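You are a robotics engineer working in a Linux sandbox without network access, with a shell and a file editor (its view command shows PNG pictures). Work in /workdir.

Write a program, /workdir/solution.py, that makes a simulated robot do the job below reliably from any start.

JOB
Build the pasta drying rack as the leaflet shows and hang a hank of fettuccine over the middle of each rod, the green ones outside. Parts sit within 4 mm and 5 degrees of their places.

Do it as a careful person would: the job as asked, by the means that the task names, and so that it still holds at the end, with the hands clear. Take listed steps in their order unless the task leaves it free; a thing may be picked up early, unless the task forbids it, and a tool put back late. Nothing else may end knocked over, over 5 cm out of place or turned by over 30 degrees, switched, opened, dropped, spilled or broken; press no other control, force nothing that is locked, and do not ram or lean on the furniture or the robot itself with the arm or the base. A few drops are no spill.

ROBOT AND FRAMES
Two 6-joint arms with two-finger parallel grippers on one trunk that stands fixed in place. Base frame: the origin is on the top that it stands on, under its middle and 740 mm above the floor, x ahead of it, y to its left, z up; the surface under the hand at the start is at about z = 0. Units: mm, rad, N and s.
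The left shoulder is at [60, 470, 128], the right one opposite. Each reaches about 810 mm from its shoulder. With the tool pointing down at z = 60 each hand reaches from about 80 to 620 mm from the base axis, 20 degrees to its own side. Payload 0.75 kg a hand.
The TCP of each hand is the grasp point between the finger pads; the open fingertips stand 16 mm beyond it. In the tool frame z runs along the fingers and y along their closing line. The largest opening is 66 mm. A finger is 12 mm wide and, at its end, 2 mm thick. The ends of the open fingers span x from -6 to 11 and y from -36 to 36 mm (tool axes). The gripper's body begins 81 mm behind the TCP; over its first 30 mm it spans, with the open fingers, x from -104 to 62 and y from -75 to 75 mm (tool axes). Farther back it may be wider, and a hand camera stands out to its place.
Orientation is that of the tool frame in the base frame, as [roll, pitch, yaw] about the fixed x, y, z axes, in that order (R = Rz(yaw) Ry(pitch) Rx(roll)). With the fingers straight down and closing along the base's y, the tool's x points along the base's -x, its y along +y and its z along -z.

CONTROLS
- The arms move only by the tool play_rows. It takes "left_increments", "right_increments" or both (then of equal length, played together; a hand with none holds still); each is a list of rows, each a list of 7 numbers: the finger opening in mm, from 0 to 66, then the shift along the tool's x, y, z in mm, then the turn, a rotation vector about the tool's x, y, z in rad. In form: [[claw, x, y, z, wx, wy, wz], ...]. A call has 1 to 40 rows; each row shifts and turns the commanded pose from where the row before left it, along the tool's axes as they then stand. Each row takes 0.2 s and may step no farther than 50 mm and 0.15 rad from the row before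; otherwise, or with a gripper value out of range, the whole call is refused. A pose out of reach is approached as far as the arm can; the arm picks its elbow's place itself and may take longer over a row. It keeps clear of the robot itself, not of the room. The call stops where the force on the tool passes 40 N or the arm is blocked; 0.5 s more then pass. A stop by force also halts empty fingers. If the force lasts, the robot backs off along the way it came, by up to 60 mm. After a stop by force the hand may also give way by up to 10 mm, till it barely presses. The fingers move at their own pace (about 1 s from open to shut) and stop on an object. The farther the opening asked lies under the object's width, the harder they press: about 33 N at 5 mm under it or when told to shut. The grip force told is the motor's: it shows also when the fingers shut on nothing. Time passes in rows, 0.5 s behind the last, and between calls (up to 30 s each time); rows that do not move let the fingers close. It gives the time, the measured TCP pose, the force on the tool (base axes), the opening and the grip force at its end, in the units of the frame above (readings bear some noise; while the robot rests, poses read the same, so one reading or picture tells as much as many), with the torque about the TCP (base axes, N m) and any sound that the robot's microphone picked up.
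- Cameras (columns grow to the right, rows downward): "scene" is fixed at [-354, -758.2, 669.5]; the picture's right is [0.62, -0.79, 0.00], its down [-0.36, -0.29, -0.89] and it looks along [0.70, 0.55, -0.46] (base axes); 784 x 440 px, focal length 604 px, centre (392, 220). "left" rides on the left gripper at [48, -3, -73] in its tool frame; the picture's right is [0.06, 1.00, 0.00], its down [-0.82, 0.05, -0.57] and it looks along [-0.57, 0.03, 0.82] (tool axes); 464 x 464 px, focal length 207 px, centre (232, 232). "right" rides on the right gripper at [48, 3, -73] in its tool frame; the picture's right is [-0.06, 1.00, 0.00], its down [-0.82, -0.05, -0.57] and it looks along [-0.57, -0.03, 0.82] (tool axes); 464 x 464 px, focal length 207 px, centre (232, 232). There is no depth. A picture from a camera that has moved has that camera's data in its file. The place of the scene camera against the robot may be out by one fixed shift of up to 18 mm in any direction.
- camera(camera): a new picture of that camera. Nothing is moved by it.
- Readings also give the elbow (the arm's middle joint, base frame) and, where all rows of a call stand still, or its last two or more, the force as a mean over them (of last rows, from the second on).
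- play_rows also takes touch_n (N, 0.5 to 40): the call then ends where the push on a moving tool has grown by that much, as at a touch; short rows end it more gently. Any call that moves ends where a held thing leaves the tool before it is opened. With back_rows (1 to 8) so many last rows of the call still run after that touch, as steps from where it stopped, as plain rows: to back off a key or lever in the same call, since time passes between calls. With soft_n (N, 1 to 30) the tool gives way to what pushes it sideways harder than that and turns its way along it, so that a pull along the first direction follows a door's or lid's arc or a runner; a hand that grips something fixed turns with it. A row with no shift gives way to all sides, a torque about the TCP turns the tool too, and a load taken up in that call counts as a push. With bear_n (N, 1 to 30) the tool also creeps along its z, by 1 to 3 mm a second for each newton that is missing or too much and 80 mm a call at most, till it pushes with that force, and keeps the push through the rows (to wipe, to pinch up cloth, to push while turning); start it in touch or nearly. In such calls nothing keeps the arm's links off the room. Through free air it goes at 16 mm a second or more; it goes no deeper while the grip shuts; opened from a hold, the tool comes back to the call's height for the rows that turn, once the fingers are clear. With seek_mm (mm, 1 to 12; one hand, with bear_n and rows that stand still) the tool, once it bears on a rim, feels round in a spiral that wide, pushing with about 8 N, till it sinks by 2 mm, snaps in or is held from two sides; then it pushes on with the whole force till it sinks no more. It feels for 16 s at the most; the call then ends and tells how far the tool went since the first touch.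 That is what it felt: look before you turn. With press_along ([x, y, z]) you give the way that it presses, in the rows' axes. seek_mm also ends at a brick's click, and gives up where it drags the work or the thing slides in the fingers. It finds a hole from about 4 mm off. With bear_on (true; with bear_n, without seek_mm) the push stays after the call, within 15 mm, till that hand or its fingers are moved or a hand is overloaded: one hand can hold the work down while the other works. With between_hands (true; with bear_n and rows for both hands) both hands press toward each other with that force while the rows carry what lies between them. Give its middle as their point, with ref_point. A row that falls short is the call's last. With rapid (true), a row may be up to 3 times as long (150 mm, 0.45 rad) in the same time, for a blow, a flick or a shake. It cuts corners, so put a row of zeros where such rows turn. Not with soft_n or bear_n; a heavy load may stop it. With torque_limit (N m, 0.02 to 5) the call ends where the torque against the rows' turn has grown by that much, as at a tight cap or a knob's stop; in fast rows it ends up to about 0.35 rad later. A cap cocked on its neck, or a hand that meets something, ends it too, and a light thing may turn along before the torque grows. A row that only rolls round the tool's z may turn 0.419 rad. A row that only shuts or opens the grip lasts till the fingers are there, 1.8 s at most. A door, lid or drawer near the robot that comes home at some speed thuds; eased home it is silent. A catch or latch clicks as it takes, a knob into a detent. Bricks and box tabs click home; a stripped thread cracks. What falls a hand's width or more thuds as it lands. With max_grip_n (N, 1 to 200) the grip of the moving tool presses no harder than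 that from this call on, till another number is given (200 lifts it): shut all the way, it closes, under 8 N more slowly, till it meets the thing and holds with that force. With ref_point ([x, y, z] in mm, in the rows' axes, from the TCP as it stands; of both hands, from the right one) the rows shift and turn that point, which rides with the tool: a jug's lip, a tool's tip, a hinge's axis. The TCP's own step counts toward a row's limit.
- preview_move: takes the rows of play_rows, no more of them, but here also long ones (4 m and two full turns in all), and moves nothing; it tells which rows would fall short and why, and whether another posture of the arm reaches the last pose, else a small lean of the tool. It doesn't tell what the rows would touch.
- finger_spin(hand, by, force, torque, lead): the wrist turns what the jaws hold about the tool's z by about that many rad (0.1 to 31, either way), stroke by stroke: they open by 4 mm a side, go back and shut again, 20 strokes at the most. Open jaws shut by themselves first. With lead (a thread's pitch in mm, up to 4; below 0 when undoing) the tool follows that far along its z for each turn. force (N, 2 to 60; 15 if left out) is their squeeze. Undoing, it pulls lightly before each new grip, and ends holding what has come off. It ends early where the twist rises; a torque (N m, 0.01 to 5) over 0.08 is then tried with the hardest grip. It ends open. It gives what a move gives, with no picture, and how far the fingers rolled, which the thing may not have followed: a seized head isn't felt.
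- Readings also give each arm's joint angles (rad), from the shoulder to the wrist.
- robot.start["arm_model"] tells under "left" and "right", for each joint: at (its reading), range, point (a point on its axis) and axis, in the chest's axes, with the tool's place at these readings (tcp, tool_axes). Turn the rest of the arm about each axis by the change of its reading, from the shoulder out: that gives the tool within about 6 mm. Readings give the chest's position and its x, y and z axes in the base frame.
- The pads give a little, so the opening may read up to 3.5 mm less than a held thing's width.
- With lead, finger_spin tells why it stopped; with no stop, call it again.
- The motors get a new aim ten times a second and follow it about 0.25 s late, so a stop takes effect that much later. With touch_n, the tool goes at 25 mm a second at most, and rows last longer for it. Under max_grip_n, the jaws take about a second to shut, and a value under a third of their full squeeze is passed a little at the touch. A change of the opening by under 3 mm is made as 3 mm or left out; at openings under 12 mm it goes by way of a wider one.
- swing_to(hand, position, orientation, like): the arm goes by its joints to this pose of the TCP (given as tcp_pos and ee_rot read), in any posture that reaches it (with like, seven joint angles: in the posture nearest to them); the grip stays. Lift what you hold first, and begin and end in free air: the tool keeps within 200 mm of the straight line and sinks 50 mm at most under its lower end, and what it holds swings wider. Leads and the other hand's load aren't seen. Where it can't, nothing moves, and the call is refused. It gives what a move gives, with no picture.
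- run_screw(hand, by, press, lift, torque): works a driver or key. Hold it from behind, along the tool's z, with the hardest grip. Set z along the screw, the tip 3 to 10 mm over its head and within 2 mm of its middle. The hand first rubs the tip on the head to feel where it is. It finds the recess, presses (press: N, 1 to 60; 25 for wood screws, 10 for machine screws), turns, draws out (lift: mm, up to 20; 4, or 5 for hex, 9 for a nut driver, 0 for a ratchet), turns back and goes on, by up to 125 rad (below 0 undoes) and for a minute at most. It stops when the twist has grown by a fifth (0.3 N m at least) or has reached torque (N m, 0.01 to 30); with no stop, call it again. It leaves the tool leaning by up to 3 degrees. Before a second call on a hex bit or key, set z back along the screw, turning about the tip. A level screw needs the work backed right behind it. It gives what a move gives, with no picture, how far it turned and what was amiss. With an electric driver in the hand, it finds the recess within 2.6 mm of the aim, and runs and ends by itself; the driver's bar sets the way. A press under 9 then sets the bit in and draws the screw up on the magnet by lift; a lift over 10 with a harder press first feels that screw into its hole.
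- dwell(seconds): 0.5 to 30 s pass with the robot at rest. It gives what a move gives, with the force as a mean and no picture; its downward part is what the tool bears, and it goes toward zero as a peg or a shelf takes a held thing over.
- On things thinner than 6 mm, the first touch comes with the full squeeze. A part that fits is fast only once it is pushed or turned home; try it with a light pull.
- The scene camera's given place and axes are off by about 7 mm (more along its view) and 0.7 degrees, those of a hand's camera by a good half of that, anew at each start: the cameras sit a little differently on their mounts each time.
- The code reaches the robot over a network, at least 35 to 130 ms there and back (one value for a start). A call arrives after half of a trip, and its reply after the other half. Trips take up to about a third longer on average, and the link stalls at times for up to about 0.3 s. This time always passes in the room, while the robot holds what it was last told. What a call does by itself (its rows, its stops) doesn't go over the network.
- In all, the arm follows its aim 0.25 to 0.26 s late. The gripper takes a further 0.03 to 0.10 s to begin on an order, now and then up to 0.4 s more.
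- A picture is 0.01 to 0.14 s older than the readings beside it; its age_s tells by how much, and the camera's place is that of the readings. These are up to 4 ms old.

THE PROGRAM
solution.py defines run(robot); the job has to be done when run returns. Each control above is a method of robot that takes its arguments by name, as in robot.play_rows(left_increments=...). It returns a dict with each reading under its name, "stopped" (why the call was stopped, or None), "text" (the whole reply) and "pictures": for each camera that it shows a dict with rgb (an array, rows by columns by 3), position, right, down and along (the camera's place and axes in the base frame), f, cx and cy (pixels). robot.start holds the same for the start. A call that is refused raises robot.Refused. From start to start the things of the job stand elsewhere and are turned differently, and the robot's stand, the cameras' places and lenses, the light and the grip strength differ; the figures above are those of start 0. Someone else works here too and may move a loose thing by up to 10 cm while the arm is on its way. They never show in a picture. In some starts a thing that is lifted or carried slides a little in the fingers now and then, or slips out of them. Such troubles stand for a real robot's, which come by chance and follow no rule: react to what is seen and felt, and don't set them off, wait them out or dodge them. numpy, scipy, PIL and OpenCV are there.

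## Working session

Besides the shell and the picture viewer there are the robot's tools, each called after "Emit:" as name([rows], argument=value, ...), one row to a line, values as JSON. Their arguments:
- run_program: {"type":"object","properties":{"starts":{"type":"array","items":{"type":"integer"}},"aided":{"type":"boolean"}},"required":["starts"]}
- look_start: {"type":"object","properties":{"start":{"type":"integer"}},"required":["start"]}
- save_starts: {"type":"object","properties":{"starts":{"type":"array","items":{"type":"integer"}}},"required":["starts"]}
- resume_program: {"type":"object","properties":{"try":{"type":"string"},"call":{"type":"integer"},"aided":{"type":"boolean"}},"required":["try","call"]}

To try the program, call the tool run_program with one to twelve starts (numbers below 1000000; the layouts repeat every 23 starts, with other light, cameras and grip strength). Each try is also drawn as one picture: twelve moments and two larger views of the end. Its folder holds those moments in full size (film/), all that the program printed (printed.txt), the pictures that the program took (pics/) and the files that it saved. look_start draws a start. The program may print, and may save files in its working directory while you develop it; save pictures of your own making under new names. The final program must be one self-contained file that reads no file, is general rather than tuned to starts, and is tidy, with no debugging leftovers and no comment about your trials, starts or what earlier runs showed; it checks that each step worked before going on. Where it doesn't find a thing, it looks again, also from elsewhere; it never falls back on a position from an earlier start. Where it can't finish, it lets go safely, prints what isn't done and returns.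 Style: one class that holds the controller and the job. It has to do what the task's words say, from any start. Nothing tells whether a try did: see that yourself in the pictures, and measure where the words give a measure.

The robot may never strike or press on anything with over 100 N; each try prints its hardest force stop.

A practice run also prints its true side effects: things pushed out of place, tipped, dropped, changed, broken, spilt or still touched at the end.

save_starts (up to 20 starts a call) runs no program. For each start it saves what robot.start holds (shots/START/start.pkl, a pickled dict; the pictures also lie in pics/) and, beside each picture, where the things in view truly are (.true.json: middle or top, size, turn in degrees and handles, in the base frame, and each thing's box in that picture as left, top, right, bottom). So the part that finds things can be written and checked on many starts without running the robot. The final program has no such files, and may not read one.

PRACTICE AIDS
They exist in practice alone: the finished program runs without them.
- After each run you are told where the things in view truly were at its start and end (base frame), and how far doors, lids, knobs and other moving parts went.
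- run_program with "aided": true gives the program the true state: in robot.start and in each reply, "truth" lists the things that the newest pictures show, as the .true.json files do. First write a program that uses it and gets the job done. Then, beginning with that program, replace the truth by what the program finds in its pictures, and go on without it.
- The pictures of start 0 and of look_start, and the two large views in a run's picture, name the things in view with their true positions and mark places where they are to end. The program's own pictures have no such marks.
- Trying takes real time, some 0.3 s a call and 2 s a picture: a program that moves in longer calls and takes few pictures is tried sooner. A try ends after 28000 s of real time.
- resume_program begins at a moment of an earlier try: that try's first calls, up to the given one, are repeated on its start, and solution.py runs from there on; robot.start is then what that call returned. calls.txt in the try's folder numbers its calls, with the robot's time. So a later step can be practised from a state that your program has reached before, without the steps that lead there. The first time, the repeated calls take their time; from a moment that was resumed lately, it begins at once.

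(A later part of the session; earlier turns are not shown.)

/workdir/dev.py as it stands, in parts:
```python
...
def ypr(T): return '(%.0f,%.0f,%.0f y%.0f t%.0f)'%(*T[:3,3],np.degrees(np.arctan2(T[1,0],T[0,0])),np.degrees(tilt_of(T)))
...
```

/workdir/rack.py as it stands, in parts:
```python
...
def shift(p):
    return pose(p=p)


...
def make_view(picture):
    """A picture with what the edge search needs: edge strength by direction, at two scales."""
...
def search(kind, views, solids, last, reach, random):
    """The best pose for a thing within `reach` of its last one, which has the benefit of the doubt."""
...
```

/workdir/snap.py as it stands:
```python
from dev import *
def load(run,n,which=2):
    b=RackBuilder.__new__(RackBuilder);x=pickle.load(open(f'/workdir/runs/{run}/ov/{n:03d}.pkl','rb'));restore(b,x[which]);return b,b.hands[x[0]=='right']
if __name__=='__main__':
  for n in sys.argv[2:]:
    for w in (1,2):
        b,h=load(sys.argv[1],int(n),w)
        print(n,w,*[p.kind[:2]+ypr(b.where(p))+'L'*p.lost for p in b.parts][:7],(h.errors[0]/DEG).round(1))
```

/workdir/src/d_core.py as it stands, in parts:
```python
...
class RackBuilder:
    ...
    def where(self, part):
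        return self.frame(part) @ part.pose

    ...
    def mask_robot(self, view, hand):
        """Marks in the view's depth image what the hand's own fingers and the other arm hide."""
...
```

Emit:
run_program(starts=[127,144,129,130,131,132,133,134,135,136,137,138], aided=true)

```text
start 127: the program ran to its end; ended at 785 s after 410 calls; force stops 0; side effects: none; picture: runs/032_start127/film.png
truly, at the start (base frame, mm): drying rack base middle [249.0, -47.0, 12.0], turned 20.0 degrees; rack post middle [417.0, 265.0, 101.0], turned -90.0 degrees; notched arm middle [332.0, -232.0, 17.0], turned -95.0 degrees; rack post middle [417.0, 170.0, 101.0], turned -90.0 degrees; notched arm middle [327.0, -291.0, 17.0], turned -95.0 degrees; drying rod middle [230.0, 245.0, 22.0], turned -90.0 degrees; spinach fettuccine hank middle [229.0, -371.0, 59.0], turned -95.0 degrees; drying rod middle [273.0, 245.0, 22.0], turned -90.0 degrees; egg fettuccine hank middle [289.0, -376.0, 59.0], turned -95.0 degrees; drying rod middle [316.0, 245.0, 22.0], turned -90.0 degrees; egg fettuccine hank middle [409.0, -387.0, 59.0], turned -95.0 degrees; drying rod middle [359.0, 245.0, 22.0], turned -90.0 degrees; spinach fettuccine hank middle [349.0, -382.0, 59.0], turned -95.0 degrees; pasta tray middle [324.0, -319.0, 12.0], turned -95.0 degrees; leaflet middle [613.0, -282.0, 133.0], turned -92.0 degrees; rod tray middle [325.0, 245.0, 11.0], turned -90.0 degrees
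truly, at the end (base frame, mm): drying rack base middle [248.0, -46.0, 12.0], turned 19.0 degrees; rack post middle [158.0, -77.0, 101.0], turned -162.0 degrees; notched arm middle [159.0, -77.0, 182.0], turned -162.0 degrees; rack post middle [338.0, -15.0, 101.0], turned -72.0 degrees; notched arm middle [338.0, -15.0, 182.0], turned 18.0 degrees; drying rod middle [273.0, -122.0, 189.0], turned 19.0 degrees; spinach fettuccine hank middle [223.0, 30.0, 143.0], turned 19.0 degrees; drying rod middle [256.0, -75.0, 189.0], turned 19.0 degrees; egg fettuccine hank middle [238.0, -18.0, 143.0], turned -161.0 degrees; drying rod middle [237.0, -18.0, 189.0], turned -161.0 degrees; egg fettuccine hank middle [256.0, -75.0, 143.0], turned 19.0 degrees; drying rod middle [222.0, 30.0, 189.0], turned 19.0 degrees; spinach fettuccine hank middle [274.0, -122.0, 143.0], turned 19.0 degrees; pasta tray middle [324.0, -319.0, 12.0], turned -95.0 degrees; rod tray middle [324.0, 245.0, 11.0], turned -90.0 degrees; leaflet middle [613.0, -282.0, 133.0], turned -92.0 degrees
plan []
The rack is built and the pasta hangs on it.
JUDGE ro1/0/0 ro2/0/0 ro1/0/0 ro0/0/0 ye0/0/0 ye2/0/0 ba1/1/0 ba0/1/0 po0/1/0 po0/1/0 gr1/0/0 gr0/0/0

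start 144: the program ran to its end; ended at 925 s after 526 calls; force stops 0; side effects: none; picture: runs/032_start144/film.png
truly, at the start (base frame, mm): drying rack base middle [247.0, -60.0, 12.0], turned -169.0 degrees; rack post middle [417.0, 265.0, 101.0], turned -90.0 degrees; notched arm middle [325.0, -247.0, 17.0], turned -92.0 degrees; rack post middle [417.0, 170.0, 101.0], turned -90.0 degrees; notched arm middle [322.0, -327.0, 17.0], turned 80.0 degrees; drying rod middle [230.0, 245.0, 22.0], turned -90.0 degrees; spinach fettuccine hank middle [229.0, -391.0, 59.0], turned -92.0 degrees; drying rod middle [273.0, 245.0, 22.0], turned -90.0 degrees; egg fettuccine hank middle [289.0, -394.0, 59.0], turned -92.0 degrees; drying rod middle [316.0, 245.0, 22.0], turned -90.0 degrees; egg fettuccine hank middle [490.0, -405.0, 35.0], turned -92.0 degrees; drying rod middle [359.0, 245.0, 22.0], turned -90.0 degrees; spinach fettuccine hank middle [349.0, -396.0, 59.0], turned -92.0 degrees; rod tray middle [325.0, 245.0, 11.0], turned -90.0 degrees; pasta tray middle [321.0, -335.0, 12.0], turned -92.0 degrees; leaflet middle [615.0, -326.0, 133.0], turned -91.0 degrees
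truly, at the end (base frame, mm): drying rack base middle [245.0, -62.0, 12.0], turned -168.0 degrees; rack post middle [338.0, -43.0, 101.0], turned -78.0 degrees; notched arm middle [338.0, -43.0, 182.0], turned 12.0 degrees; rack post middle [152.0, -81.0, 101.0], turned -79.0 degrees; notched arm middle [152.0, -81.0, 182.0], turned 12.0 degrees; drying rod middle [263.0, -141.0, 189.0], turned -168.0 degrees; spinach fettuccine hank middle [262.0, -141.0, 143.0], turned 12.0 degrees; drying rod middle [250.0, -92.0, 189.0], turned 12.0 degrees; egg fettuccine hank middle [251.0, -92.0, 143.0], turned -168.0 degrees; drying rod middle [230.0, 17.0, 189.0], turned -168.0 degrees; egg fettuccine hank middle [238.0, -33.0, 143.0], turned -168.0 degrees; drying rod middle [238.0, -33.0, 189.0], turned -168.0 degrees; spinach fettuccine hank middle [229.0, 17.0, 143.0], turned -168.0 degrees; pasta tray middle [321.0, -335.0, 12.0], turned -92.0 degrees; rod tray middle [324.0, 245.0, 11.0], turned -90.0 degrees; leaflet middle [624.0, -327.0, 133.0], turned -90.0 degrees
plan [('over', 'post'), ('lift', 'green hank')]
35 find yellow hank
56 FAULT ('over', 'post')
147 find rod
215 redo
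369 setdown yellow hank
421 FAULT ('lift', 'green hank')
423 Trouble: the green hank has left the right hand
427 find green hank
433 Trouble: the right arm was stopped: out of reach
435 find green hank
The rack is built and the pasta hangs on it.
JUDGE ro2/0/0 ro1/0/0 ro2/0/0 ro1/0/0 ye1/0/0 ye1/0/0 ba1/0/0 ba1/0/0 po1/0/0 po1/1/0 gr1/0/0 gr1/0/0

start 129: the program did not end by itself; ended at 115 s after 35 calls; force stops 0; side effects: none; picture: runs/032_start129/film.png
truly, at the start (base frame, mm): drying rack base middle [281.0, -48.0, 12.0], turned 95.0 degrees; rack post middle [417.0, 265.0, 101.0], turned -90.0 degrees; notched arm middle [325.0, -247.0, 17.0], turned -90.0 degrees; rack post middle [417.0, 170.0, 101.0], turned -90.0 degrees; notched arm middle [325.0, -307.0, 17.0], turned -90.0 degrees; drying rod middle [230.0, 245.0, 22.0], turned -90.0 degrees; spinach fettuccine hank middle [235.0, -395.0, 59.0], turned -90.0 degrees; drying rod middle [273.0, 245.0, 22.0], turned -90.0 degrees; egg fettuccine hank middle [295.0, -395.0, 59.0], turned -90.0 degrees; drying rod middle [316.0, 245.0, 22.0], turned -90.0 degrees; egg fettuccine hank middle [415.0, -395.0, 59.0], turned -90.0 degrees; drying rod middle [359.0, 245.0, 22.0], turned -90.0 degrees; spinach fettuccine hank middle [355.0, -395.0, 59.0], turned -90.0 degrees; rod tray middle [325.0, 245.0, 11.0], turned -90.0 degrees; pasta tray middle [325.0, -335.0, 12.0], turned -90.0 degrees
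truly, at the end (base frame, mm): drying rack base middle [281.0, -48.0, 12.0], turned 95.0 degrees; rack post middle [417.0, 265.0, 101.0], turned -90.0 degrees; notched arm middle [325.0, -247.0, 17.0], turned -90.0 degrees; rack post middle [417.0, 170.0, 101.0], turned -90.0 degrees; notched arm middle [325.0, -307.0, 17.0], turned -90.0 degrees; drying rod middle [230.0, 245.0, 22.0], turned -90.0 degrees; spinach fettuccine hank middle [235.0, -395.0, 59.0], turned -90.0 degrees; drying rod middle [273.0, 245.0, 22.0], turned -90.0 degrees; egg fettuccine hank middle [295.0, -395.0, 59.0], turned -90.0 degrees; drying rod middle [316.0, 245.0, 22.0], turned -90.0 degrees; egg fettuccine hank middle [415.0, -395.0, 59.0], turned -90.0 degrees; drying rod middle [359.0, 245.0, 22.0], turned -90.0 degrees; spinach fettuccine hank middle [355.0, -395.0, 59.0], turned -90.0 degrees; pasta tray middle [325.0, -335.0, 12.0], turned -90.0 degrees; rod tray middle [325.0, 245.0, 11.0], turned -90.0 degrees; leaflet middle [613.0, -373.0, 133.0], turned -91.0 degrees
plan [('over', 'post'), ('lift', 'green hank')]

start 130: the program ran to its end; ended at 961 s after 452 calls; force stops 0; side effects: none; picture: runs/032_start130/film.png
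truly, at the start (base frame, mm): drying rack base middle [253.0, -43.0, 12.0], turned -96.0 degrees; rack post middle [422.0, 266.0, 101.0], turned -91.0 degrees; notched arm middle [326.0, -237.0, 17.0], turned -90.0 degrees; rack post middle [421.0, 171.0, 101.0], turned -91.0 degrees; notched arm middle [326.0, -297.0, 17.0], turned -90.0 degrees; drying rod middle [235.0, 249.0, 22.0], turned -91.0 degrees; spinach fettuccine hank middle [236.0, -385.0, 59.0], turned -90.0 degrees; drying rod middle [278.0, 248.0, 22.0], turned -91.0 degrees; egg fettuccine hank middle [296.0, -385.0, 59.0], turned -90.0 degrees; drying rod middle [321.0, 248.0, 22.0], turned -91.0 degrees; egg fettuccine hank middle [416.0, -385.0, 59.0], turned -90.0 degrees; drying rod middle [364.0, 247.0, 22.0], turned -91.0 degrees; spinach fettuccine hank middle [356.0, -385.0, 59.0], turned -90.0 degrees; rod tray middle [330.0, 247.0, 11.0], turned -91.0 degrees; pasta tray middle [326.0, -325.0, 12.0], turned -90.0 degrees; leaflet middle [614.0, -430.0, 133.0], turned -88.0 degrees
truly, at the end (base frame, mm): drying rack base middle [254.0, -44.0, 12.0], turned -97.0 degrees; rack post middle [243.0, -138.0, 101.0], turned -97.0 degrees; notched arm middle [265.0, 51.0, 182.0], turned -97.0 degrees; rack post middle [265.0, 51.0, 101.0], turned -97.0 degrees; notched arm middle [243.0, -138.0, 182.0], turned 83.0 degrees; drying rod middle [333.0, -54.0, 189.0], turned 83.0 degrees; spinach fettuccine hank middle [333.0, -55.0, 143.0], turned 83.0 degrees; drying rod middle [175.0, -35.0, 189.0], turned 83.0 degrees; egg fettuccine hank middle [283.0, -48.0, 143.0], turned -97.0 degrees; drying rod middle [283.0, -47.0, 189.0], turned 83.0 degrees; egg fettuccine hank middle [224.0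, -41.0, 143.0], turned 83.0 degrees; drying rod middle [224.0, -40.0, 189.0], turned 83.0 degrees; spinach fettuccine hank middle [175.0, -36.0, 143.0], turned -97.0 degrees; pasta tray middle [326.0, -325.0, 12.0], turned -90.0 degrees; rod tray middle [330.0, 247.0, 11.0], turned -91.0 degrees; leaflet middle [614.0, -430.0, 133.0], turned -88.0 degrees
plan []
  !! 121 play_rows stopped in row 8 (right hand): the held thing left the tool; the commanded pose is now the measured one []
121 Trouble: the right arm was stopped: stopped in row 8 (right hand): the held thing left the tool; the commanded pose is now the measured one
125 find bar
The rack is built and the pasta hangs on it.
JUDGE ro0/0/0 ro1/0/0 ro1/0/0 ro0/0/0 ye1/0/0 ye1/0/0 ba1/0/0 ba1/0/0 po1/0/0 po1/0/0 gr1/0/0 gr2/0/0

start 131: the program ran to its end; ended at 923 s after 474 calls; force stops 0; side effects: none; picture: runs/032_start131/film.png
truly, at the start (base frame, mm): drying rack base middle [394.0, -52.0, 12.0], turned -75.0 degrees; rack post middle [417.0, 265.0, 101.0], turned -90.0 degrees; notched arm middle [327.0, -251.0, 17.0], turned -91.0 degrees; rack post middle [417.0, 170.0, 101.0], turned -90.0 degrees; notched arm middle [326.0, -311.0, 17.0], turned -91.0 degrees; drying rod middle [230.0, 245.0, 22.0], turned -90.0 degrees; spinach fettuccine hank middle [235.0, -397.0, 59.0], turned -91.0 degrees; drying rod middle [273.0, 245.0, 22.0], turned -90.0 degrees; egg fettuccine hank middle [295.0, -398.0, 59.0], turned -91.0 degrees; drying rod middle [316.0, 245.0, 22.0], turned -90.0 degrees; egg fettuccine hank middle [415.0, -400.0, 59.0], turned -91.0 degrees; drying rod middle [359.0, 245.0, 22.0], turned -90.0 degrees; spinach fettuccine hank middle [355.0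, -399.0, 59.0], turned -91.0 degrees; rod tray middle [325.0, 245.0, 11.0], turned -90.0 degrees; pasta tray middle [326.0, -339.0, 12.0], turned -91.0 degrees; leaflet middle [614.0, -384.0, 133.0], turned -90.0 degrees
truly, at the end (base frame, mm): drying rack base middle [395.0, -51.0, 12.0], turned -75.0 degrees; rack post middle [369.0, 41.0, 101.0], turned -75.0 degrees; notched arm middle [369.0, 41.0, 182.0], turned 105.0 degrees; rack post middle [420.0, -143.0, 101.0], turned -75.0 degrees; notched arm middle [420.0, -143.0, 182.0], turned 105.0 degrees; drying rod middle [317.0, -72.0, 189.0], turned 105.0 degrees; spinach fettuccine hank middle [318.0, -73.0, 143.0], turned 105.0 degrees; drying rod middle [472.0, -31.0, 189.0], turned -75.0 degrees; egg fettuccine hank middle [365.0, -58.0, 143.0], turned 105.0 degrees; drying rod middle [423.0, -42.0, 189.0], turned 105.0 degrees; egg fettuccine hank middle [424.0, -44.0, 143.0], turned -75.0 degrees; drying rod middle [365.0, -59.0, 189.0], turned 105.0 degrees; spinach fettuccine hank middle [472.0, -29.0, 143.0], turned -74.0 degrees; pasta tray middle [326.0, -339.0, 12.0], turned -91.0 degrees; rod tray middle [326.0, 245.0, 11.0], turned -90.0 degrees; leaflet middle [614.0, -384.0, 133.0], turned -90.0 degrees
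plan []
229 redo
357 setdown green hank
441 adjust rod
The rack is built and the pasta hangs on it.
JUDGE ro1/0/0 ro1/0/0 ro2/0/0 ro1/0/0 ye1/0/0 ye1/0/0 ba1/0/0 ba0/0/0 po1/0/0 po0/0/0 gr1/0/0 gr1/1/0

start 132: the program ran to its end; ended at 725 s after 434 calls; force stops 0; side effects: none; picture: runs/032_start132/film.png
truly, at the start (base frame, mm): drying rack base middle [350.0, -48.0, 12.0], turned 125.0 degrees; rack post middle [417.0, 265.0, 101.0], turned -90.0 degrees; notched arm middle [323.0, -250.0, 17.0], turned -91.0 degrees; rack post middle [417.0, 170.0, 101.0], turned -90.0 degrees; notched arm middle [322.0, -310.0, 17.0], turned -91.0 degrees; drying rod middle [230.0, 245.0, 22.0], turned -90.0 degrees; spinach fettuccine hank middle [231.0, -397.0, 59.0], turned -91.0 degrees; drying rod middle [273.0, 245.0, 22.0], turned -90.0 degrees; egg fettuccine hank middle [291.0, -397.0, 59.0], turned -91.0 degrees; drying rod middle [316.0, 245.0, 22.0], turned -90.0 degrees; egg fettuccine hank middle [411.0, -399.0, 59.0], turned -91.0 degrees; drying rod middle [359.0, 245.0, 22.0], turned -90.0 degrees; spinach fettuccine hank middle [351.0, -398.0, 59.0], turned -91.0 degrees; pasta tray middle [322.0, -338.0, 12.0], turned -91.0 degrees; rod tray middle [325.0, 245.0, 11.0], turned -90.0 degrees; leaflet middle [610.0, -391.0, 133.0], turned -91.0 degrees
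truly, at the end (base frame, mm): drying rack base middle [350.0, -48.0, 12.0], turned 125.0 degrees; rack post middle [404.0, -125.0, 101.0], turned -55.0 degrees; notched arm middle [404.0, -126.0, 182.0], turned 125.0 degrees; rack post middle [295.0, 30.0, 101.0], turned -145.0 degrees; notched arm middle [295.0, 30.0, 182.0], turned 125.0 degrees; drying rod middle [285.0, -94.0, 189.0], turned 125.0 degrees; spinach fettuccine hank middle [415.0, -2.0, 143.0], turned 125.0 degrees; drying rod middle [415.0, -2.0, 189.0], turned -55.0 degrees; egg fettuccine hank middle [325.0, -66.0, 143.0], turned -55.0 degrees; drying rod middle [374.0, -30.0, 189.0], turned 125.0 degrees; egg fettuccine hank middle [374.0, -29.0, 143.0], turned 125.0 degrees; drying rod middle [324.0, -64.0, 189.0], turned 125.0 degrees; spinach fettuccine hank middle [285.0, -95.0, 143.0], turned -55.0 degrees; pasta tray middle [322.0, -338.0, 12.0], turned -91.0 degrees; rod tray middle [325.0, 245.0, 11.0], turned -90.0 degrees; leaflet middle [610.0, -391.0, 133.0], turned -91.0 degrees
plan []
  !! 305 play_rows stopped in row 8 (right hand): the held thing left the tool; the commanded pose is now the measured one []
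305 Trouble: the right arm was stopped: stopped in row 8 (right hand): the held thing left the tool; the commanded pose is now the measured one
309 find yellow hank
The rack is built and the pasta hangs on it.
JUDGE ro1/0/0 ro1/0/0 ro1/0/0 ro2/0/0 ye1/0/0 ye2/0/0 ba1/0/0 ba1/0/0 po1/0/0 po1/0/0 gr1/0/0 gr1/0/0

start 133: the program ran to its end; ended at 779 s after 494 calls; force stops 0; side effects: none; picture: runs/032_start133/film.png
truly, at the start (base frame, mm): drying rack base middle [333.0, -105.0, 12.0], turned 138.0 degrees; rack post middle [417.0, 215.0, 101.0], turned -90.0 degrees; notched arm middle [323.0, -316.0, 17.0], turned -92.0 degrees; rack post middle [417.0, 120.0, 101.0], turned -90.0 degrees; notched arm middle [320.0, -376.0, 17.0], turned -92.0 degrees; drying rod middle [230.0, 195.0, 22.0], turned -90.0 degrees; spinach fettuccine hank middle [227.0, -460.0, 59.0], turned -92.0 degrees; drying rod middle [273.0, 195.0, 22.0], turned -90.0 degrees; egg fettuccine hank middle [287.0, -463.0, 59.0], turned -92.0 degrees; drying rod middle [316.0, 195.0, 22.0], turned -90.0 degrees; egg fettuccine hank middle [407.0, -467.0, 59.0], turned -92.0 degrees; drying rod middle [359.0, 195.0, 22.0], turned -90.0 degrees; spinach fettuccine hank middle [347.0, -465.0, 59.0], turned -92.0 degrees; pasta tray middle [319.0, -404.0, 12.0], turned -92.0 degrees; leaflet middle [617.0, -414.0, 133.0], turned -90.0 degrees; rod tray middle [325.0, 195.0, 11.0], turned -90.0 degrees
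truly, at the end (base frame, mm): drying rack base middle [333.0, -106.0, 12.0], turned 138.0 degrees; rack post middle [263.0, -42.0, 101.0], turned -132.0 degrees; notched arm middle [403.0, -170.0, 182.0], turned -42.0 degrees; rack post middle [403.0, -170.0, 101.0], turned 138.0 degrees; notched arm middle [263.0, -43.0, 182.0], turned 138.0 degrees; drying rod middle [313.0, -128.0, 189.0], turned -42.0 degrees; spinach fettuccine hank middle [278.0, -165.0, 143.0], turned 138.0 degrees; drying rod middle [388.0, -48.0, 189.0], turned -42.0 degrees; egg fettuccine hank middle [313.0, -127.0, 143.0], turned 138.0 degrees; drying rod middle [352.0, -82.0, 189.0], turned 138.0 degrees; egg fettuccine hank middle [353.0, -83.0, 143.0], turned 138.0 degrees; drying rod middle [278.0, -165.0, 189.0], turned 138.0 degrees; spinach fettuccine hank middle [388.0, -47.0, 143.0], turned -42.0 degrees; pasta tray middle [319.0, -404.0, 12.0], turned -92.0 degrees; rod tray middle [325.0, 195.0, 11.0], turned -90.0 degrees; leaflet middle [617.0, -414.0, 133.0], turned -90.0 degrees
plan [('lift', 'post'), ('over', 'rod')]
47 FAULT ('lift', 'post')
164 FAULT ('over', 'rod')
  !! 165 play_rows None ['heard: thud']
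166 Trouble: the rod has left the left hand
170 find rod
226 redo
The rack is built and the pasta hangs on it.
JUDGE ro0/0/0 ro2/0/0 ro2/0/0 ro2/0/0 ye1/0/0 ye1/0/0 ba1/0/0 ba1/0/0 po1/0/0 po1/0/0 gr2/0/0 gr2/0/0

start 134: the program ran to its end; ended at 861 s after 473 calls; force stops 0; side effects: none; picture: runs/032_start134/film.png
truly, at the start (base frame, mm): drying rack base middle [370.0, -98.0, 12.0], turned -98.0 degrees; rack post middle [417.0, 215.0, 101.0], turned -90.0 degrees; notched arm middle [325.0, -290.0, 17.0], turned -92.0 degrees; rack post middle [417.0, 120.0, 101.0], turned -90.0 degrees; notched arm middle [323.0, -350.0, 17.0], turned -92.0 degrees; drying rod middle [230.0, 195.0, 22.0], turned -90.0 degrees; spinach fettuccine hank middle [228.0, -434.0, 59.0], turned -92.0 degrees; drying rod middle [273.0, 195.0, 22.0], turned -90.0 degrees; egg fettuccine hank middle [289.0, -437.0, 59.0], turned -92.0 degrees; drying rod middle [316.0, 195.0, 22.0], turned -90.0 degrees; egg fettuccine hank middle [409.0, -442.0, 59.0], turned -92.0 degrees; drying rod middle [359.0, 195.0, 22.0], turned -90.0 degrees; spinach fettuccine hank middle [349.0, -439.0, 59.0], turned -92.0 degrees; pasta tray middle [322.0, -378.0, 12.0], turned -92.0 degrees; leaflet middle [615.0, -453.0, 133.0], turned -88.0 degrees; rod tray middle [325.0, 195.0, 11.0], turned -90.0 degrees
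truly, at the end (base frame, mm): drying rack base middle [370.0, -98.0, 12.0], turned -98.0 degrees; rack post middle [384.0, -4.0, 101.0], turned -98.0 degrees; notched arm middle [383.0, -4.0, 182.0], turned -98.0 degrees; rack post middle [357.0, -191.0, 101.0], turned -98.0 degrees; notched arm middle [357.0, -192.0, 182.0], turned 82.0 degrees; drying rod middle [340.0, -94.0, 189.0], turned -98.0 degrees; spinach fettuccine hank middle [449.0, -111.0, 143.0], turned 82.0 degrees; drying rod middle [400.0, -102.0, 189.0], turned 82.0 degrees; egg fettuccine hank middle [400.0, -101.0, 143.0], turned -98.0 degrees; drying rod middle [291.0, -84.0, 189.0], turned 82.0 degrees; egg fettuccine hank middle [340.0, -93.0, 143.0], turned -98.0 degrees; drying rod middle [449.0, -110.0, 189.0], turned 82.0 degrees; spinach fettuccine hank middle [291.0, -85.0, 143.0], turned -98.0 degrees; pasta tray middle [322.0, -378.0, 12.0], turned -92.0 degrees; rod tray middle [325.0, 195.0, 11.0], turned -90.0 degrees; leaflet middle [615.0, -453.0, 133.0], turned -88.0 degrees
plan []
302 redo
The rack is built and the pasta hangs on it.
JUDGE ro0/0/0 ro0/0/0 ro3/0/0 ro1/0/0 ye1/0/0 ye1/0/0 ba0/0/0 ba0/0/0 po1/0/0 po1/0/0 gr2/0/0 gr2/0/0

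start 135: the program ran to its end; ended at 1527 s after 1149 calls; force stops 0; side effects: none; picture: runs/032_start135/film.png
truly, at the start (base frame, mm): drying rack base middle [293.0, -132.0, 12.0], turned 17.0 degrees; rack post middle [417.0, 165.0, 101.0], turned -90.0 degrees; notched arm middle [339.0, -337.0, 17.0], turned -94.0 degrees; rack post middle [417.0, 70.0, 101.0], turned -90.0 degrees; notched arm middle [335.0, -397.0, 17.0], turned -94.0 degrees; drying rod middle [230.0, 145.0, 22.0], turned -90.0 degrees; spinach fettuccine hank middle [238.0, -478.0, 59.0], turned -94.0 degrees; drying rod middle [273.0, 145.0, 22.0], turned -90.0 degrees; egg fettuccine hank middle [298.0, -483.0, 59.0], turned -94.0 degrees; drying rod middle [316.0, 145.0, 22.0], turned -90.0 degrees; egg fettuccine hank middle [418.0, -492.0, 59.0], turned -94.0 degrees; drying rod middle [359.0, 145.0, 22.0], turned -90.0 degrees; spinach fettuccine hank middle [358.0, -487.0, 59.0], turned -94.0 degrees; pasta tray middle [332.0, -425.0, 12.0], turned -94.0 degrees; rod tray middle [325.0, 145.0, 11.0], turned -90.0 degrees; leaflet middle [613.0, -468.0, 133.0], turned -89.0 degrees
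truly, at the end (base frame, mm): drying rack base middle [293.0, -132.0, 12.0], turned 17.0 degrees; rack post middle [384.0, -104.0, 101.0], turned -73.0 degrees; notched arm middle [384.0, -104.0, 182.0], turned 19.0 degrees; rack post middle [202.0, -159.0, 101.0], turned -74.0 degrees; notched arm middle [486.0, -198.0, 13.0], turned 124.0 degrees; drying rod middle [230.0, 145.0, 22.0], turned -90.0 degrees; spinach fettuccine hank middle [238.0, -479.0, 59.0], turned -94.0 degrees; drying rod middle [273.0, 145.0, 22.0], turned -90.0 degrees; egg fettuccine hank middle [298.0, -483.0, 59.0], turned -94.0 degrees; drying rod middle [316.0, 145.0, 22.0], turned -90.0 degrees; egg fettuccine hank middle [418.0, -492.0, 59.0], turned -94.0 degrees; drying rod middle [359.0, 145.0, 22.0], turned -90.0 degrees; spinach fettuccine hank middle [358.0, -487.0, 59.0], turned -94.0 degrees; pasta tray middle [332.0, -425.0, 12.0], turned -94.0 degrees; leaflet middle [613.0, -468.0, 133.0], turned -89.0 degrees; rod tray middle [325.0, 145.0, 11.0], turned -90.0 degrees
plan [('over', 'bar'), ('over', 'yellow hank')]
107 FAULT ('over', 'bar')
109 Trouble: the bar has left the right hand
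113 find bar
120 Trouble: a bar is not to be seen
122 find bar
129 Trouble: a bar is not to be seen
131 find bar
138 Trouble: the left camera cannot get a view
192 Trouble: the bar does not go into its place
236 Trouble: the bar does not go into its place
279 Trouble: the bar does not go into its place
284 Trouble: the post is not where it was
287 find post
340 Trouble: the bar does not go into its place
384 Trouble: the bar does not go into its place
427 Trouble: the bar does not go into its place
475 Trouble: the bar does not go into its place
519 Trouble: the bar does not go into its place
563 Trouble: the bar does not go into its place
607 Trouble: the bar does not go into its place
650 Trouble: the bar does not go into its place
693 Trouble: the bar does not go into its place
738 Trouble: the bar does not go into its place
782 Trouble: the bar does not go into its place
825 Trouble: the bar does not go into its place
868 Trouble: the bar does not go into its place
912 Trouble: the bar does not go into its place
955 Trouble: the bar does not go into its place
999 Trouble: the bar does not go into its place
1044 Trouble: the bar does not go into its place
1087 Trouble: the bar does not go into its place
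1133 Trouble: the bar does not go into its place
1136 setdown bar
Not done: a bar is not placed; a bar is not placed; a rod is not placed; a rod is not placed; a rod is not placed; a rod is not placed; a yellow hank is not placed; a yellow hank is not placed; a green hank is not placed; a green hank is not placed.
JUDGE ro264/17/0 ro261/17/0 ro265/17/0 ro276/17/0 ye333/21/0 ye361/21/0 ba0/2/0 ba219/17/0 po0/0/0 po1/1/0 gr294/21/0 gr294/21/0

start 136: the program ran to its end; ended at 765 s after 392 calls; force stops 0; side effects: none; picture: runs/032_start136/film.png
truly, at the start (base frame, mm): drying rack base middle [309.0, -86.0, 12.0], turned -1.0 degrees; rack post middle [420.0, 270.0, 101.0], turned -91.0 degrees; notched arm middle [334.0, -229.0, 17.0], turned -94.0 degrees; rack post middle [418.0, 175.0, 101.0], turned -91.0 degrees; notched arm middle [329.0, -289.0, 17.0], turned -94.0 degrees; drying rod middle [233.0, 254.0, 22.0], turned -91.0 degrees; spinach fettuccine hank middle [233.0, -370.0, 59.0], turned -94.0 degrees; drying rod middle [276.0, 253.0, 22.0], turned -91.0 degrees; egg fettuccine hank middle [293.0, -375.0, 59.0], turned -94.0 degrees; drying rod middle [319.0, 252.0, 22.0], turned -91.0 degrees; egg fettuccine hank middle [412.0, -384.0, 59.0], turned -94.0 degrees; drying rod middle [362.0, 251.0, 22.0], turned -91.0 degrees; spinach fettuccine hank middle [352.0, -379.0, 59.0], turned -94.0 degrees; pasta tray middle [327.0, -317.0, 12.0], turned -94.0 degrees; leaflet middle [610.0, -380.0, 133.0], turned -90.0 degrees; rod tray middle [328.0, 252.0, 11.0], turned -91.0 degrees
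truly, at the end (base frame, mm): drying rack base middle [309.0, -87.0, 12.0], turned -1.0 degrees; rack post middle [404.0, -88.0, 101.0], turned -91.0 degrees; notched arm middle [214.0, -85.0, 182.0], turned -2.0 degrees; rack post middle [214.0, -85.0, 101.0], turned -91.0 degrees; notched arm middle [404.0, -89.0, 182.0], turned -1.0 degrees; drying rod middle [307.0, -117.0, 189.0], turned 179.0 degrees; spinach fettuccine hank middle [307.0, -167.0, 143.0], turned -1.0 degrees; drying rod middle [314.0, -7.0, 189.0], turned 179.0 degrees; egg fettuccine hank middle [307.0, -116.0, 143.0], turned 179.0 degrees; drying rod middle [312.0, -57.0, 189.0], turned 179.0 degrees; egg fettuccine hank middle [311.0, -57.0, 143.0], turned -1.0 degrees; drying rod middle [308.0, -167.0, 189.0], turned -1.0 degrees; spinach fettuccine hank middle [312.0, -7.0, 143.0], turned -1.0 degrees; pasta tray middle [327.0, -317.0, 12.0], turned -94.0 degrees; rod tray middle [328.0, 252.0, 11.0], turned -91.0 degrees; leaflet middle [610.0, -380.0, 133.0], turned -90.0 degrees
plan []
The rack is built and the pasta hangs on it.
JUDGE ro1/0/0 ro4/0/0 ro2/0/0 ro0/0/0 ye2/0/0 ye1/0/0 ba0/1/0 ba0/0/0 po1/0/0 po0/0/0 gr1/0/0 gr2/0/0

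start 137: the program did not end by itself; ended at 102 s after 28 calls; force stops 0; side effects: none; picture: runs/032_start137/film.png
truly, at the start (base frame, mm): drying rack base middle [249.0, -69.0, 12.0], turned -13.0 degrees; rack post middle [429.0, 271.0, 101.0], turned -88.0 degrees; notched arm middle [336.0, -261.0, 17.0], turned -95.0 degrees; rack post middle [433.0, 176.0, 101.0], turned -88.0 degrees; notched arm middle [331.0, -321.0, 17.0], turned -95.0 degrees; drying rod middle [243.0, 244.0, 22.0], turned -88.0 degrees; spinach fettuccine hank middle [233.0, -400.0, 59.0], turned -95.0 degrees; drying rod middle [286.0, 245.0, 22.0], turned -88.0 degrees; egg fettuccine hank middle [293.0, -405.0, 59.0], turned -95.0 degrees; drying rod middle [329.0, 247.0, 22.0], turned -88.0 degrees; egg fettuccine hank middle [412.0, -416.0, 59.0], turned -95.0 degrees; drying rod middle [372.0, 249.0, 22.0], turned -88.0 degrees; spinach fettuccine hank middle [353.0, -411.0, 59.0], turned -95.0 degrees; pasta tray middle [328.0, -348.0, 12.0], turned -95.0 degrees; rod tray middle [338.0, 248.0, 11.0], turned -88.0 degrees; leaflet middle [612.0, -373.0, 133.0], turned -91.0 degrees
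truly, at the end (base frame, mm): drying rack base middle [249.0, -69.0, 12.0], turned -13.0 degrees; rack post middle [429.0, 271.0, 101.0], turned -88.0 degrees; notched arm middle [336.0, -261.0, 17.0], turned -95.0 degrees; rack post middle [433.0, 176.0, 101.0], turned -88.0 degrees; notched arm middle [331.0, -321.0, 17.0], turned -95.0 degrees; drying rod middle [243.0, 244.0, 22.0], turned -88.0 degrees; spinach fettuccine hank middle [233.0, -400.0, 59.0], turned -95.0 degrees; drying rod middle [286.0, 245.0, 22.0], turned -88.0 degrees; egg fettuccine hank middle [293.0, -405.0, 59.0], turned -95.0 degrees; drying rod middle [329.0, 247.0, 22.0], turned -88.0 degrees; egg fettuccine hank middle [412.0, -416.0, 59.0], turned -95.0 degrees; drying rod middle [372.0, 249.0, 22.0], turned -88.0 degrees; spinach fettuccine hank middle [353.0, -411.0, 59.0], turned -95.0 degrees; pasta tray middle [328.0, -348.0, 12.0], turned -95.0 degrees; rod tray middle [338.0, 248.0, 11.0], turned -88.0 degrees; leaflet middle [612.0, -373.0, 133.0], turned -91.0 degrees
plan [('lift', 'post'), ('over', 'rod')]

start 138: the program ran to its end; ended at 1518 s after 633 calls; force stops 1, the hardest at 40 N; side effects: none; picture: runs/032_start138/film.png
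truly, at the start (base frame, mm): drying rack base middle [363.0, -72.0, 12.0], turned 164.0 degrees; rack post middle [425.0, 217.0, 101.0], turned -91.0 degrees; notched arm middle [333.0, -289.0, 17.0], turned -95.0 degrees; rack post middle [424.0, 122.0, 101.0], turned -91.0 degrees; notched arm middle [327.0, -349.0, 17.0], turned -95.0 degrees; drying rod middle [238.0, 199.0, 22.0], turned -91.0 degrees; spinach fettuccine hank middle [229.0, -428.0, 59.0], turned -96.0 degrees; drying rod middle [281.0, 198.0, 22.0], turned -91.0 degrees; egg fettuccine hank middle [289.0, -434.0, 59.0], turned -95.0 degrees; drying rod middle [324.0, 198.0, 22.0], turned -91.0 degrees; egg fettuccine hank middle [408.0, -445.0, 59.0], turned -95.0 degrees; drying rod middle [367.0, 197.0, 22.0], turned -91.0 degrees; spinach fettuccine hank middle [349.0, -439.0, 59.0], turned -95.0 degrees; pasta tray middle [324.0, -377.0, 12.0], turned -95.0 degrees; rod tray middle [333.0, 198.0, 11.0], turned -91.0 degrees; leaflet middle [616.0, -462.0, 133.0], turned -89.0 degrees
truly, at the end (base frame, mm): drying rack base middle [363.0, -73.0, 12.0], turned 164.0 degrees; rack post middle [271.0, -47.0, 101.0], turned -106.0 degrees; notched arm middle [271.0, -47.0, 182.0], turned -16.0 degrees; rack post middle [454.0, -100.0, 101.0], turned 164.0 degrees; notched arm middle [453.0, -100.0, 182.0], turned -16.0 degrees; drying rod middle [355.0, -102.0, 189.0], turned 164.0 degrees; spinach fettuccine hank middle [229.0, -428.0, 59.0], turned -95.0 degrees; drying rod middle [370.0, -45.0, 189.0], turned 164.0 degrees; egg fettuccine hank middle [414.0, -318.0, 23.0], turned -98.0 degrees; drying rod middle [385.0, 3.0, 189.0], turned -16.0 degrees; egg fettuccine hank middle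 [471.0, -309.0, 26.0], turned -82.0 degrees; drying rod middle [338.0, -149.0, 189.0], turned -16.0 degrees; spinach fettuccine hank middle [349.0, -440.0, 59.0], turned -95.0 degrees; pasta tray middle [324.0, -377.0, 12.0], turned -95.0 degrees; rod tray middle [333.0, 198.0, 11.0], turned -91.0 degrees; leaflet middle [617.0, -462.0, 133.0], turned -89.0 degrees
plan [('over', 'bar'), ('over', 'yellow hank')]
117 FAULT ('over', 'bar')
119 Trouble: the bar has left the right hand
123 find bar
297 FAULT ('over', 'yellow hank')
299 Trouble: the yellow hank has left the right hand
303 find yellow hank
310 Trouble: a yellow hank is not to be seen
312 find yellow hank
319 Trouble: a yellow hank is not to be seen
321 find yellow hank
328 Trouble: a yellow hank is not to be seen
330 find yellow hank
341 Trouble: a yellow hank is not to be seen
371 Trouble: the yellow hank has left the right hand
375 find yellow hank
382 Trouble: a yellow hank is not to be seen
384 find yellow hank
424 Trouble: the yellow hank has left the right hand
428 find yellow hank
469 Trouble: the yellow hank has left the right hand
473 find yellow hank
480 Trouble: a yellow hank is not to be seen
482 find yellow hank
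516 Trouble: the yellow hank has left the right hand
520 find yellow hank
558 Trouble: the yellow hank has shifted in the fingers
561 setdown yellow hank
562 Trouble: the yellow hank has left the right hand
566 find yellow hank
585 Trouble: the fingers have missed the yellow hank
588 find yellow hank
606 Trouble: the fingers have missed the yellow hank
609 find yellow hank
  !! 622 play_rows stopped in row 35 (right hand): the force on the tool passed its limit at 40 N (the readings are from after the stop); the commanded pose is now the measured one []
622 Trouble: the right arm was stopped: stopped in row 35 (right hand): the force on the tool passed its limit at 40 N (the readings are from after the stop); the commanded pose is now the measured one
626 Trouble: the yellow hank is not where it was
Not done: a yellow hank is not placed; a yellow hank is not placed; a green hank is not placed; a green hank is not placed.
JUDGE ro0/0/0 ro2/0/0 ro1/0/0 ro3/0/0 ye254/8/86 ye265/24/86 ba1/0/0 ba2/0/0 po1/0/0 po1/0/0 gr311/11/0 gr302/11/0
```

```bash
cd /workdir; for s in 129 137; do echo == $s; cat runs/032_start$s/printed.txt | tail -5; tail -6 runs/032_start$s/log.txt | cut -c1-200; tail -4 runs/032_start$s/calls.txt; ls runs/032_start$s; done; free -m; dmesg 2>/dev/null | tail -5; ps aux --sort=-rss | head -5
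```

```text
== 129
plan [('over', 'post'), ('lift', 'green hank')]
24   look r le100/39 pa100/16 ba86/19
26   look r 
28   look r pa85/44 ba88/138 ba91/127
31   look l 
33   look l 
35   look l ro100/18 ro77/16
32 111.8 s play_rows
33 111.8 s camera
34 115.1 s play_rows
35 115.1 s camera
calls.txt
film
film.png
log.txt
log2.txt
ov
pics
printed.txt
solution.py
== 137
plan [('lift', 'post'), ('over', 'rod')]
22   recognise yellow hank 0 True 1.30/0.80 (409,-416,61 y-95 t1)
22   recognise pasta tray 0 True 1.37/0.87 (326,-349,10 y-95 t1)
22   recognise leaflet 200 True 1.43/0.93 (594,-375,132 y-91 t31)
24   look r le100/28 pa100/38 ba86/125 ba84/83
26   look r 
28   look r le100/18 pa100/23 ba85/74
25 98.8 s play_rows
26 98.9 s camera
27 101.7 s play_rows
28 101.8 s camera
calls.txt
film
film.png
log.txt
log2.txt
ov
pics
printed.txt
solution.py
               total        used        free      shared  buff/cache   available
Mem:            3984         397        2801          13        1040        3586
Swap:              0           0           0
USER       PID %CPU %MEM    VSZ   RSS TTY      STAT START   TIME COMMAND
root         1  0.5  0.3  66680 14304 ?        S<Ll Dec26   2:52 /process_api --firecracker-init --addr 0.0.0.0:2024 --max-ws-buffer-size 32768 --block-local-connections --log-vsock-port 5002 --control-vsock-port 5001 --listen-vsock-port 2024 --tcp-readiness-only --auth-required
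agent     8271  0.0  0.1   7112  4204 ?        R    04:16   0:00 ps aux --sort=-rss
agent      445  0.0  0.0   6148  3416 ?        Ss   Dec26   0:00 bash /dev/fd/3
```

```bash
cd /workdir && cat > s7.py <<'EOF'
from snap import *
import glob,json,resource,faulthandler
from PIL import Image
faulthandler.enable()
run,calls=sys.argv[1],eval(sys.argv[2])
fs=[f for f in sorted(glob.glob(f'runs/{run}/pics/*.png'))][-3:];print(fs)
B,_=load(run,calls[-1]);V=[]
for i,(n,f) in enumerate(zip(calls,fs)):
    b,h=load(run,n);v=make_view(dict(json.load(open(f[:-3]+'json')),rgb=np.array(Image.open(f).convert('RGB'))));v.eye=b.eyes[-1];b.mask_robot(v,h);v.eye=B.eyes[i-3];V.append(v)
known=[(p.shape.boxes,B.where(p)) for p in B.parts if not p.lost]
for s in range(2):
    t=time.time();f=search('base',V,known,B.base.pose if B.base else shift([330,-50,0]),200,B.random);print(ypr(f.pose),f.merit,time.time()-t,resource.getrusage(0).ru_maxrss/1e3,flush=True)
EOF
python3 s7.py 032_start137 [24,26,28]; python3 s7.py 032_start129 [31,33,35]
```

```text
['runs/032_start137/pics/033_right.png', 'runs/032_start137/pics/035_right.png', 'runs/032_start137/pics/038_right.png']
(250,-67,15 y-14 t1) 1.2987534245301624 3.272676706314087 414.332
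(250,-67,15 y-14 t1) 1.298653085569014 3.1534478664398193 416.344
['runs/032_start129/pics/042_left.png', 'runs/032_start129/pics/044_left.png', 'runs/032_start129/pics/047_left.png']
(287,-47,12 y96 t0) 1.418979446479507 3.4599530696868896 414.776
(287,-47,12 y96 t0) 1.418979446479507 3.3325181007385254 418.756
```

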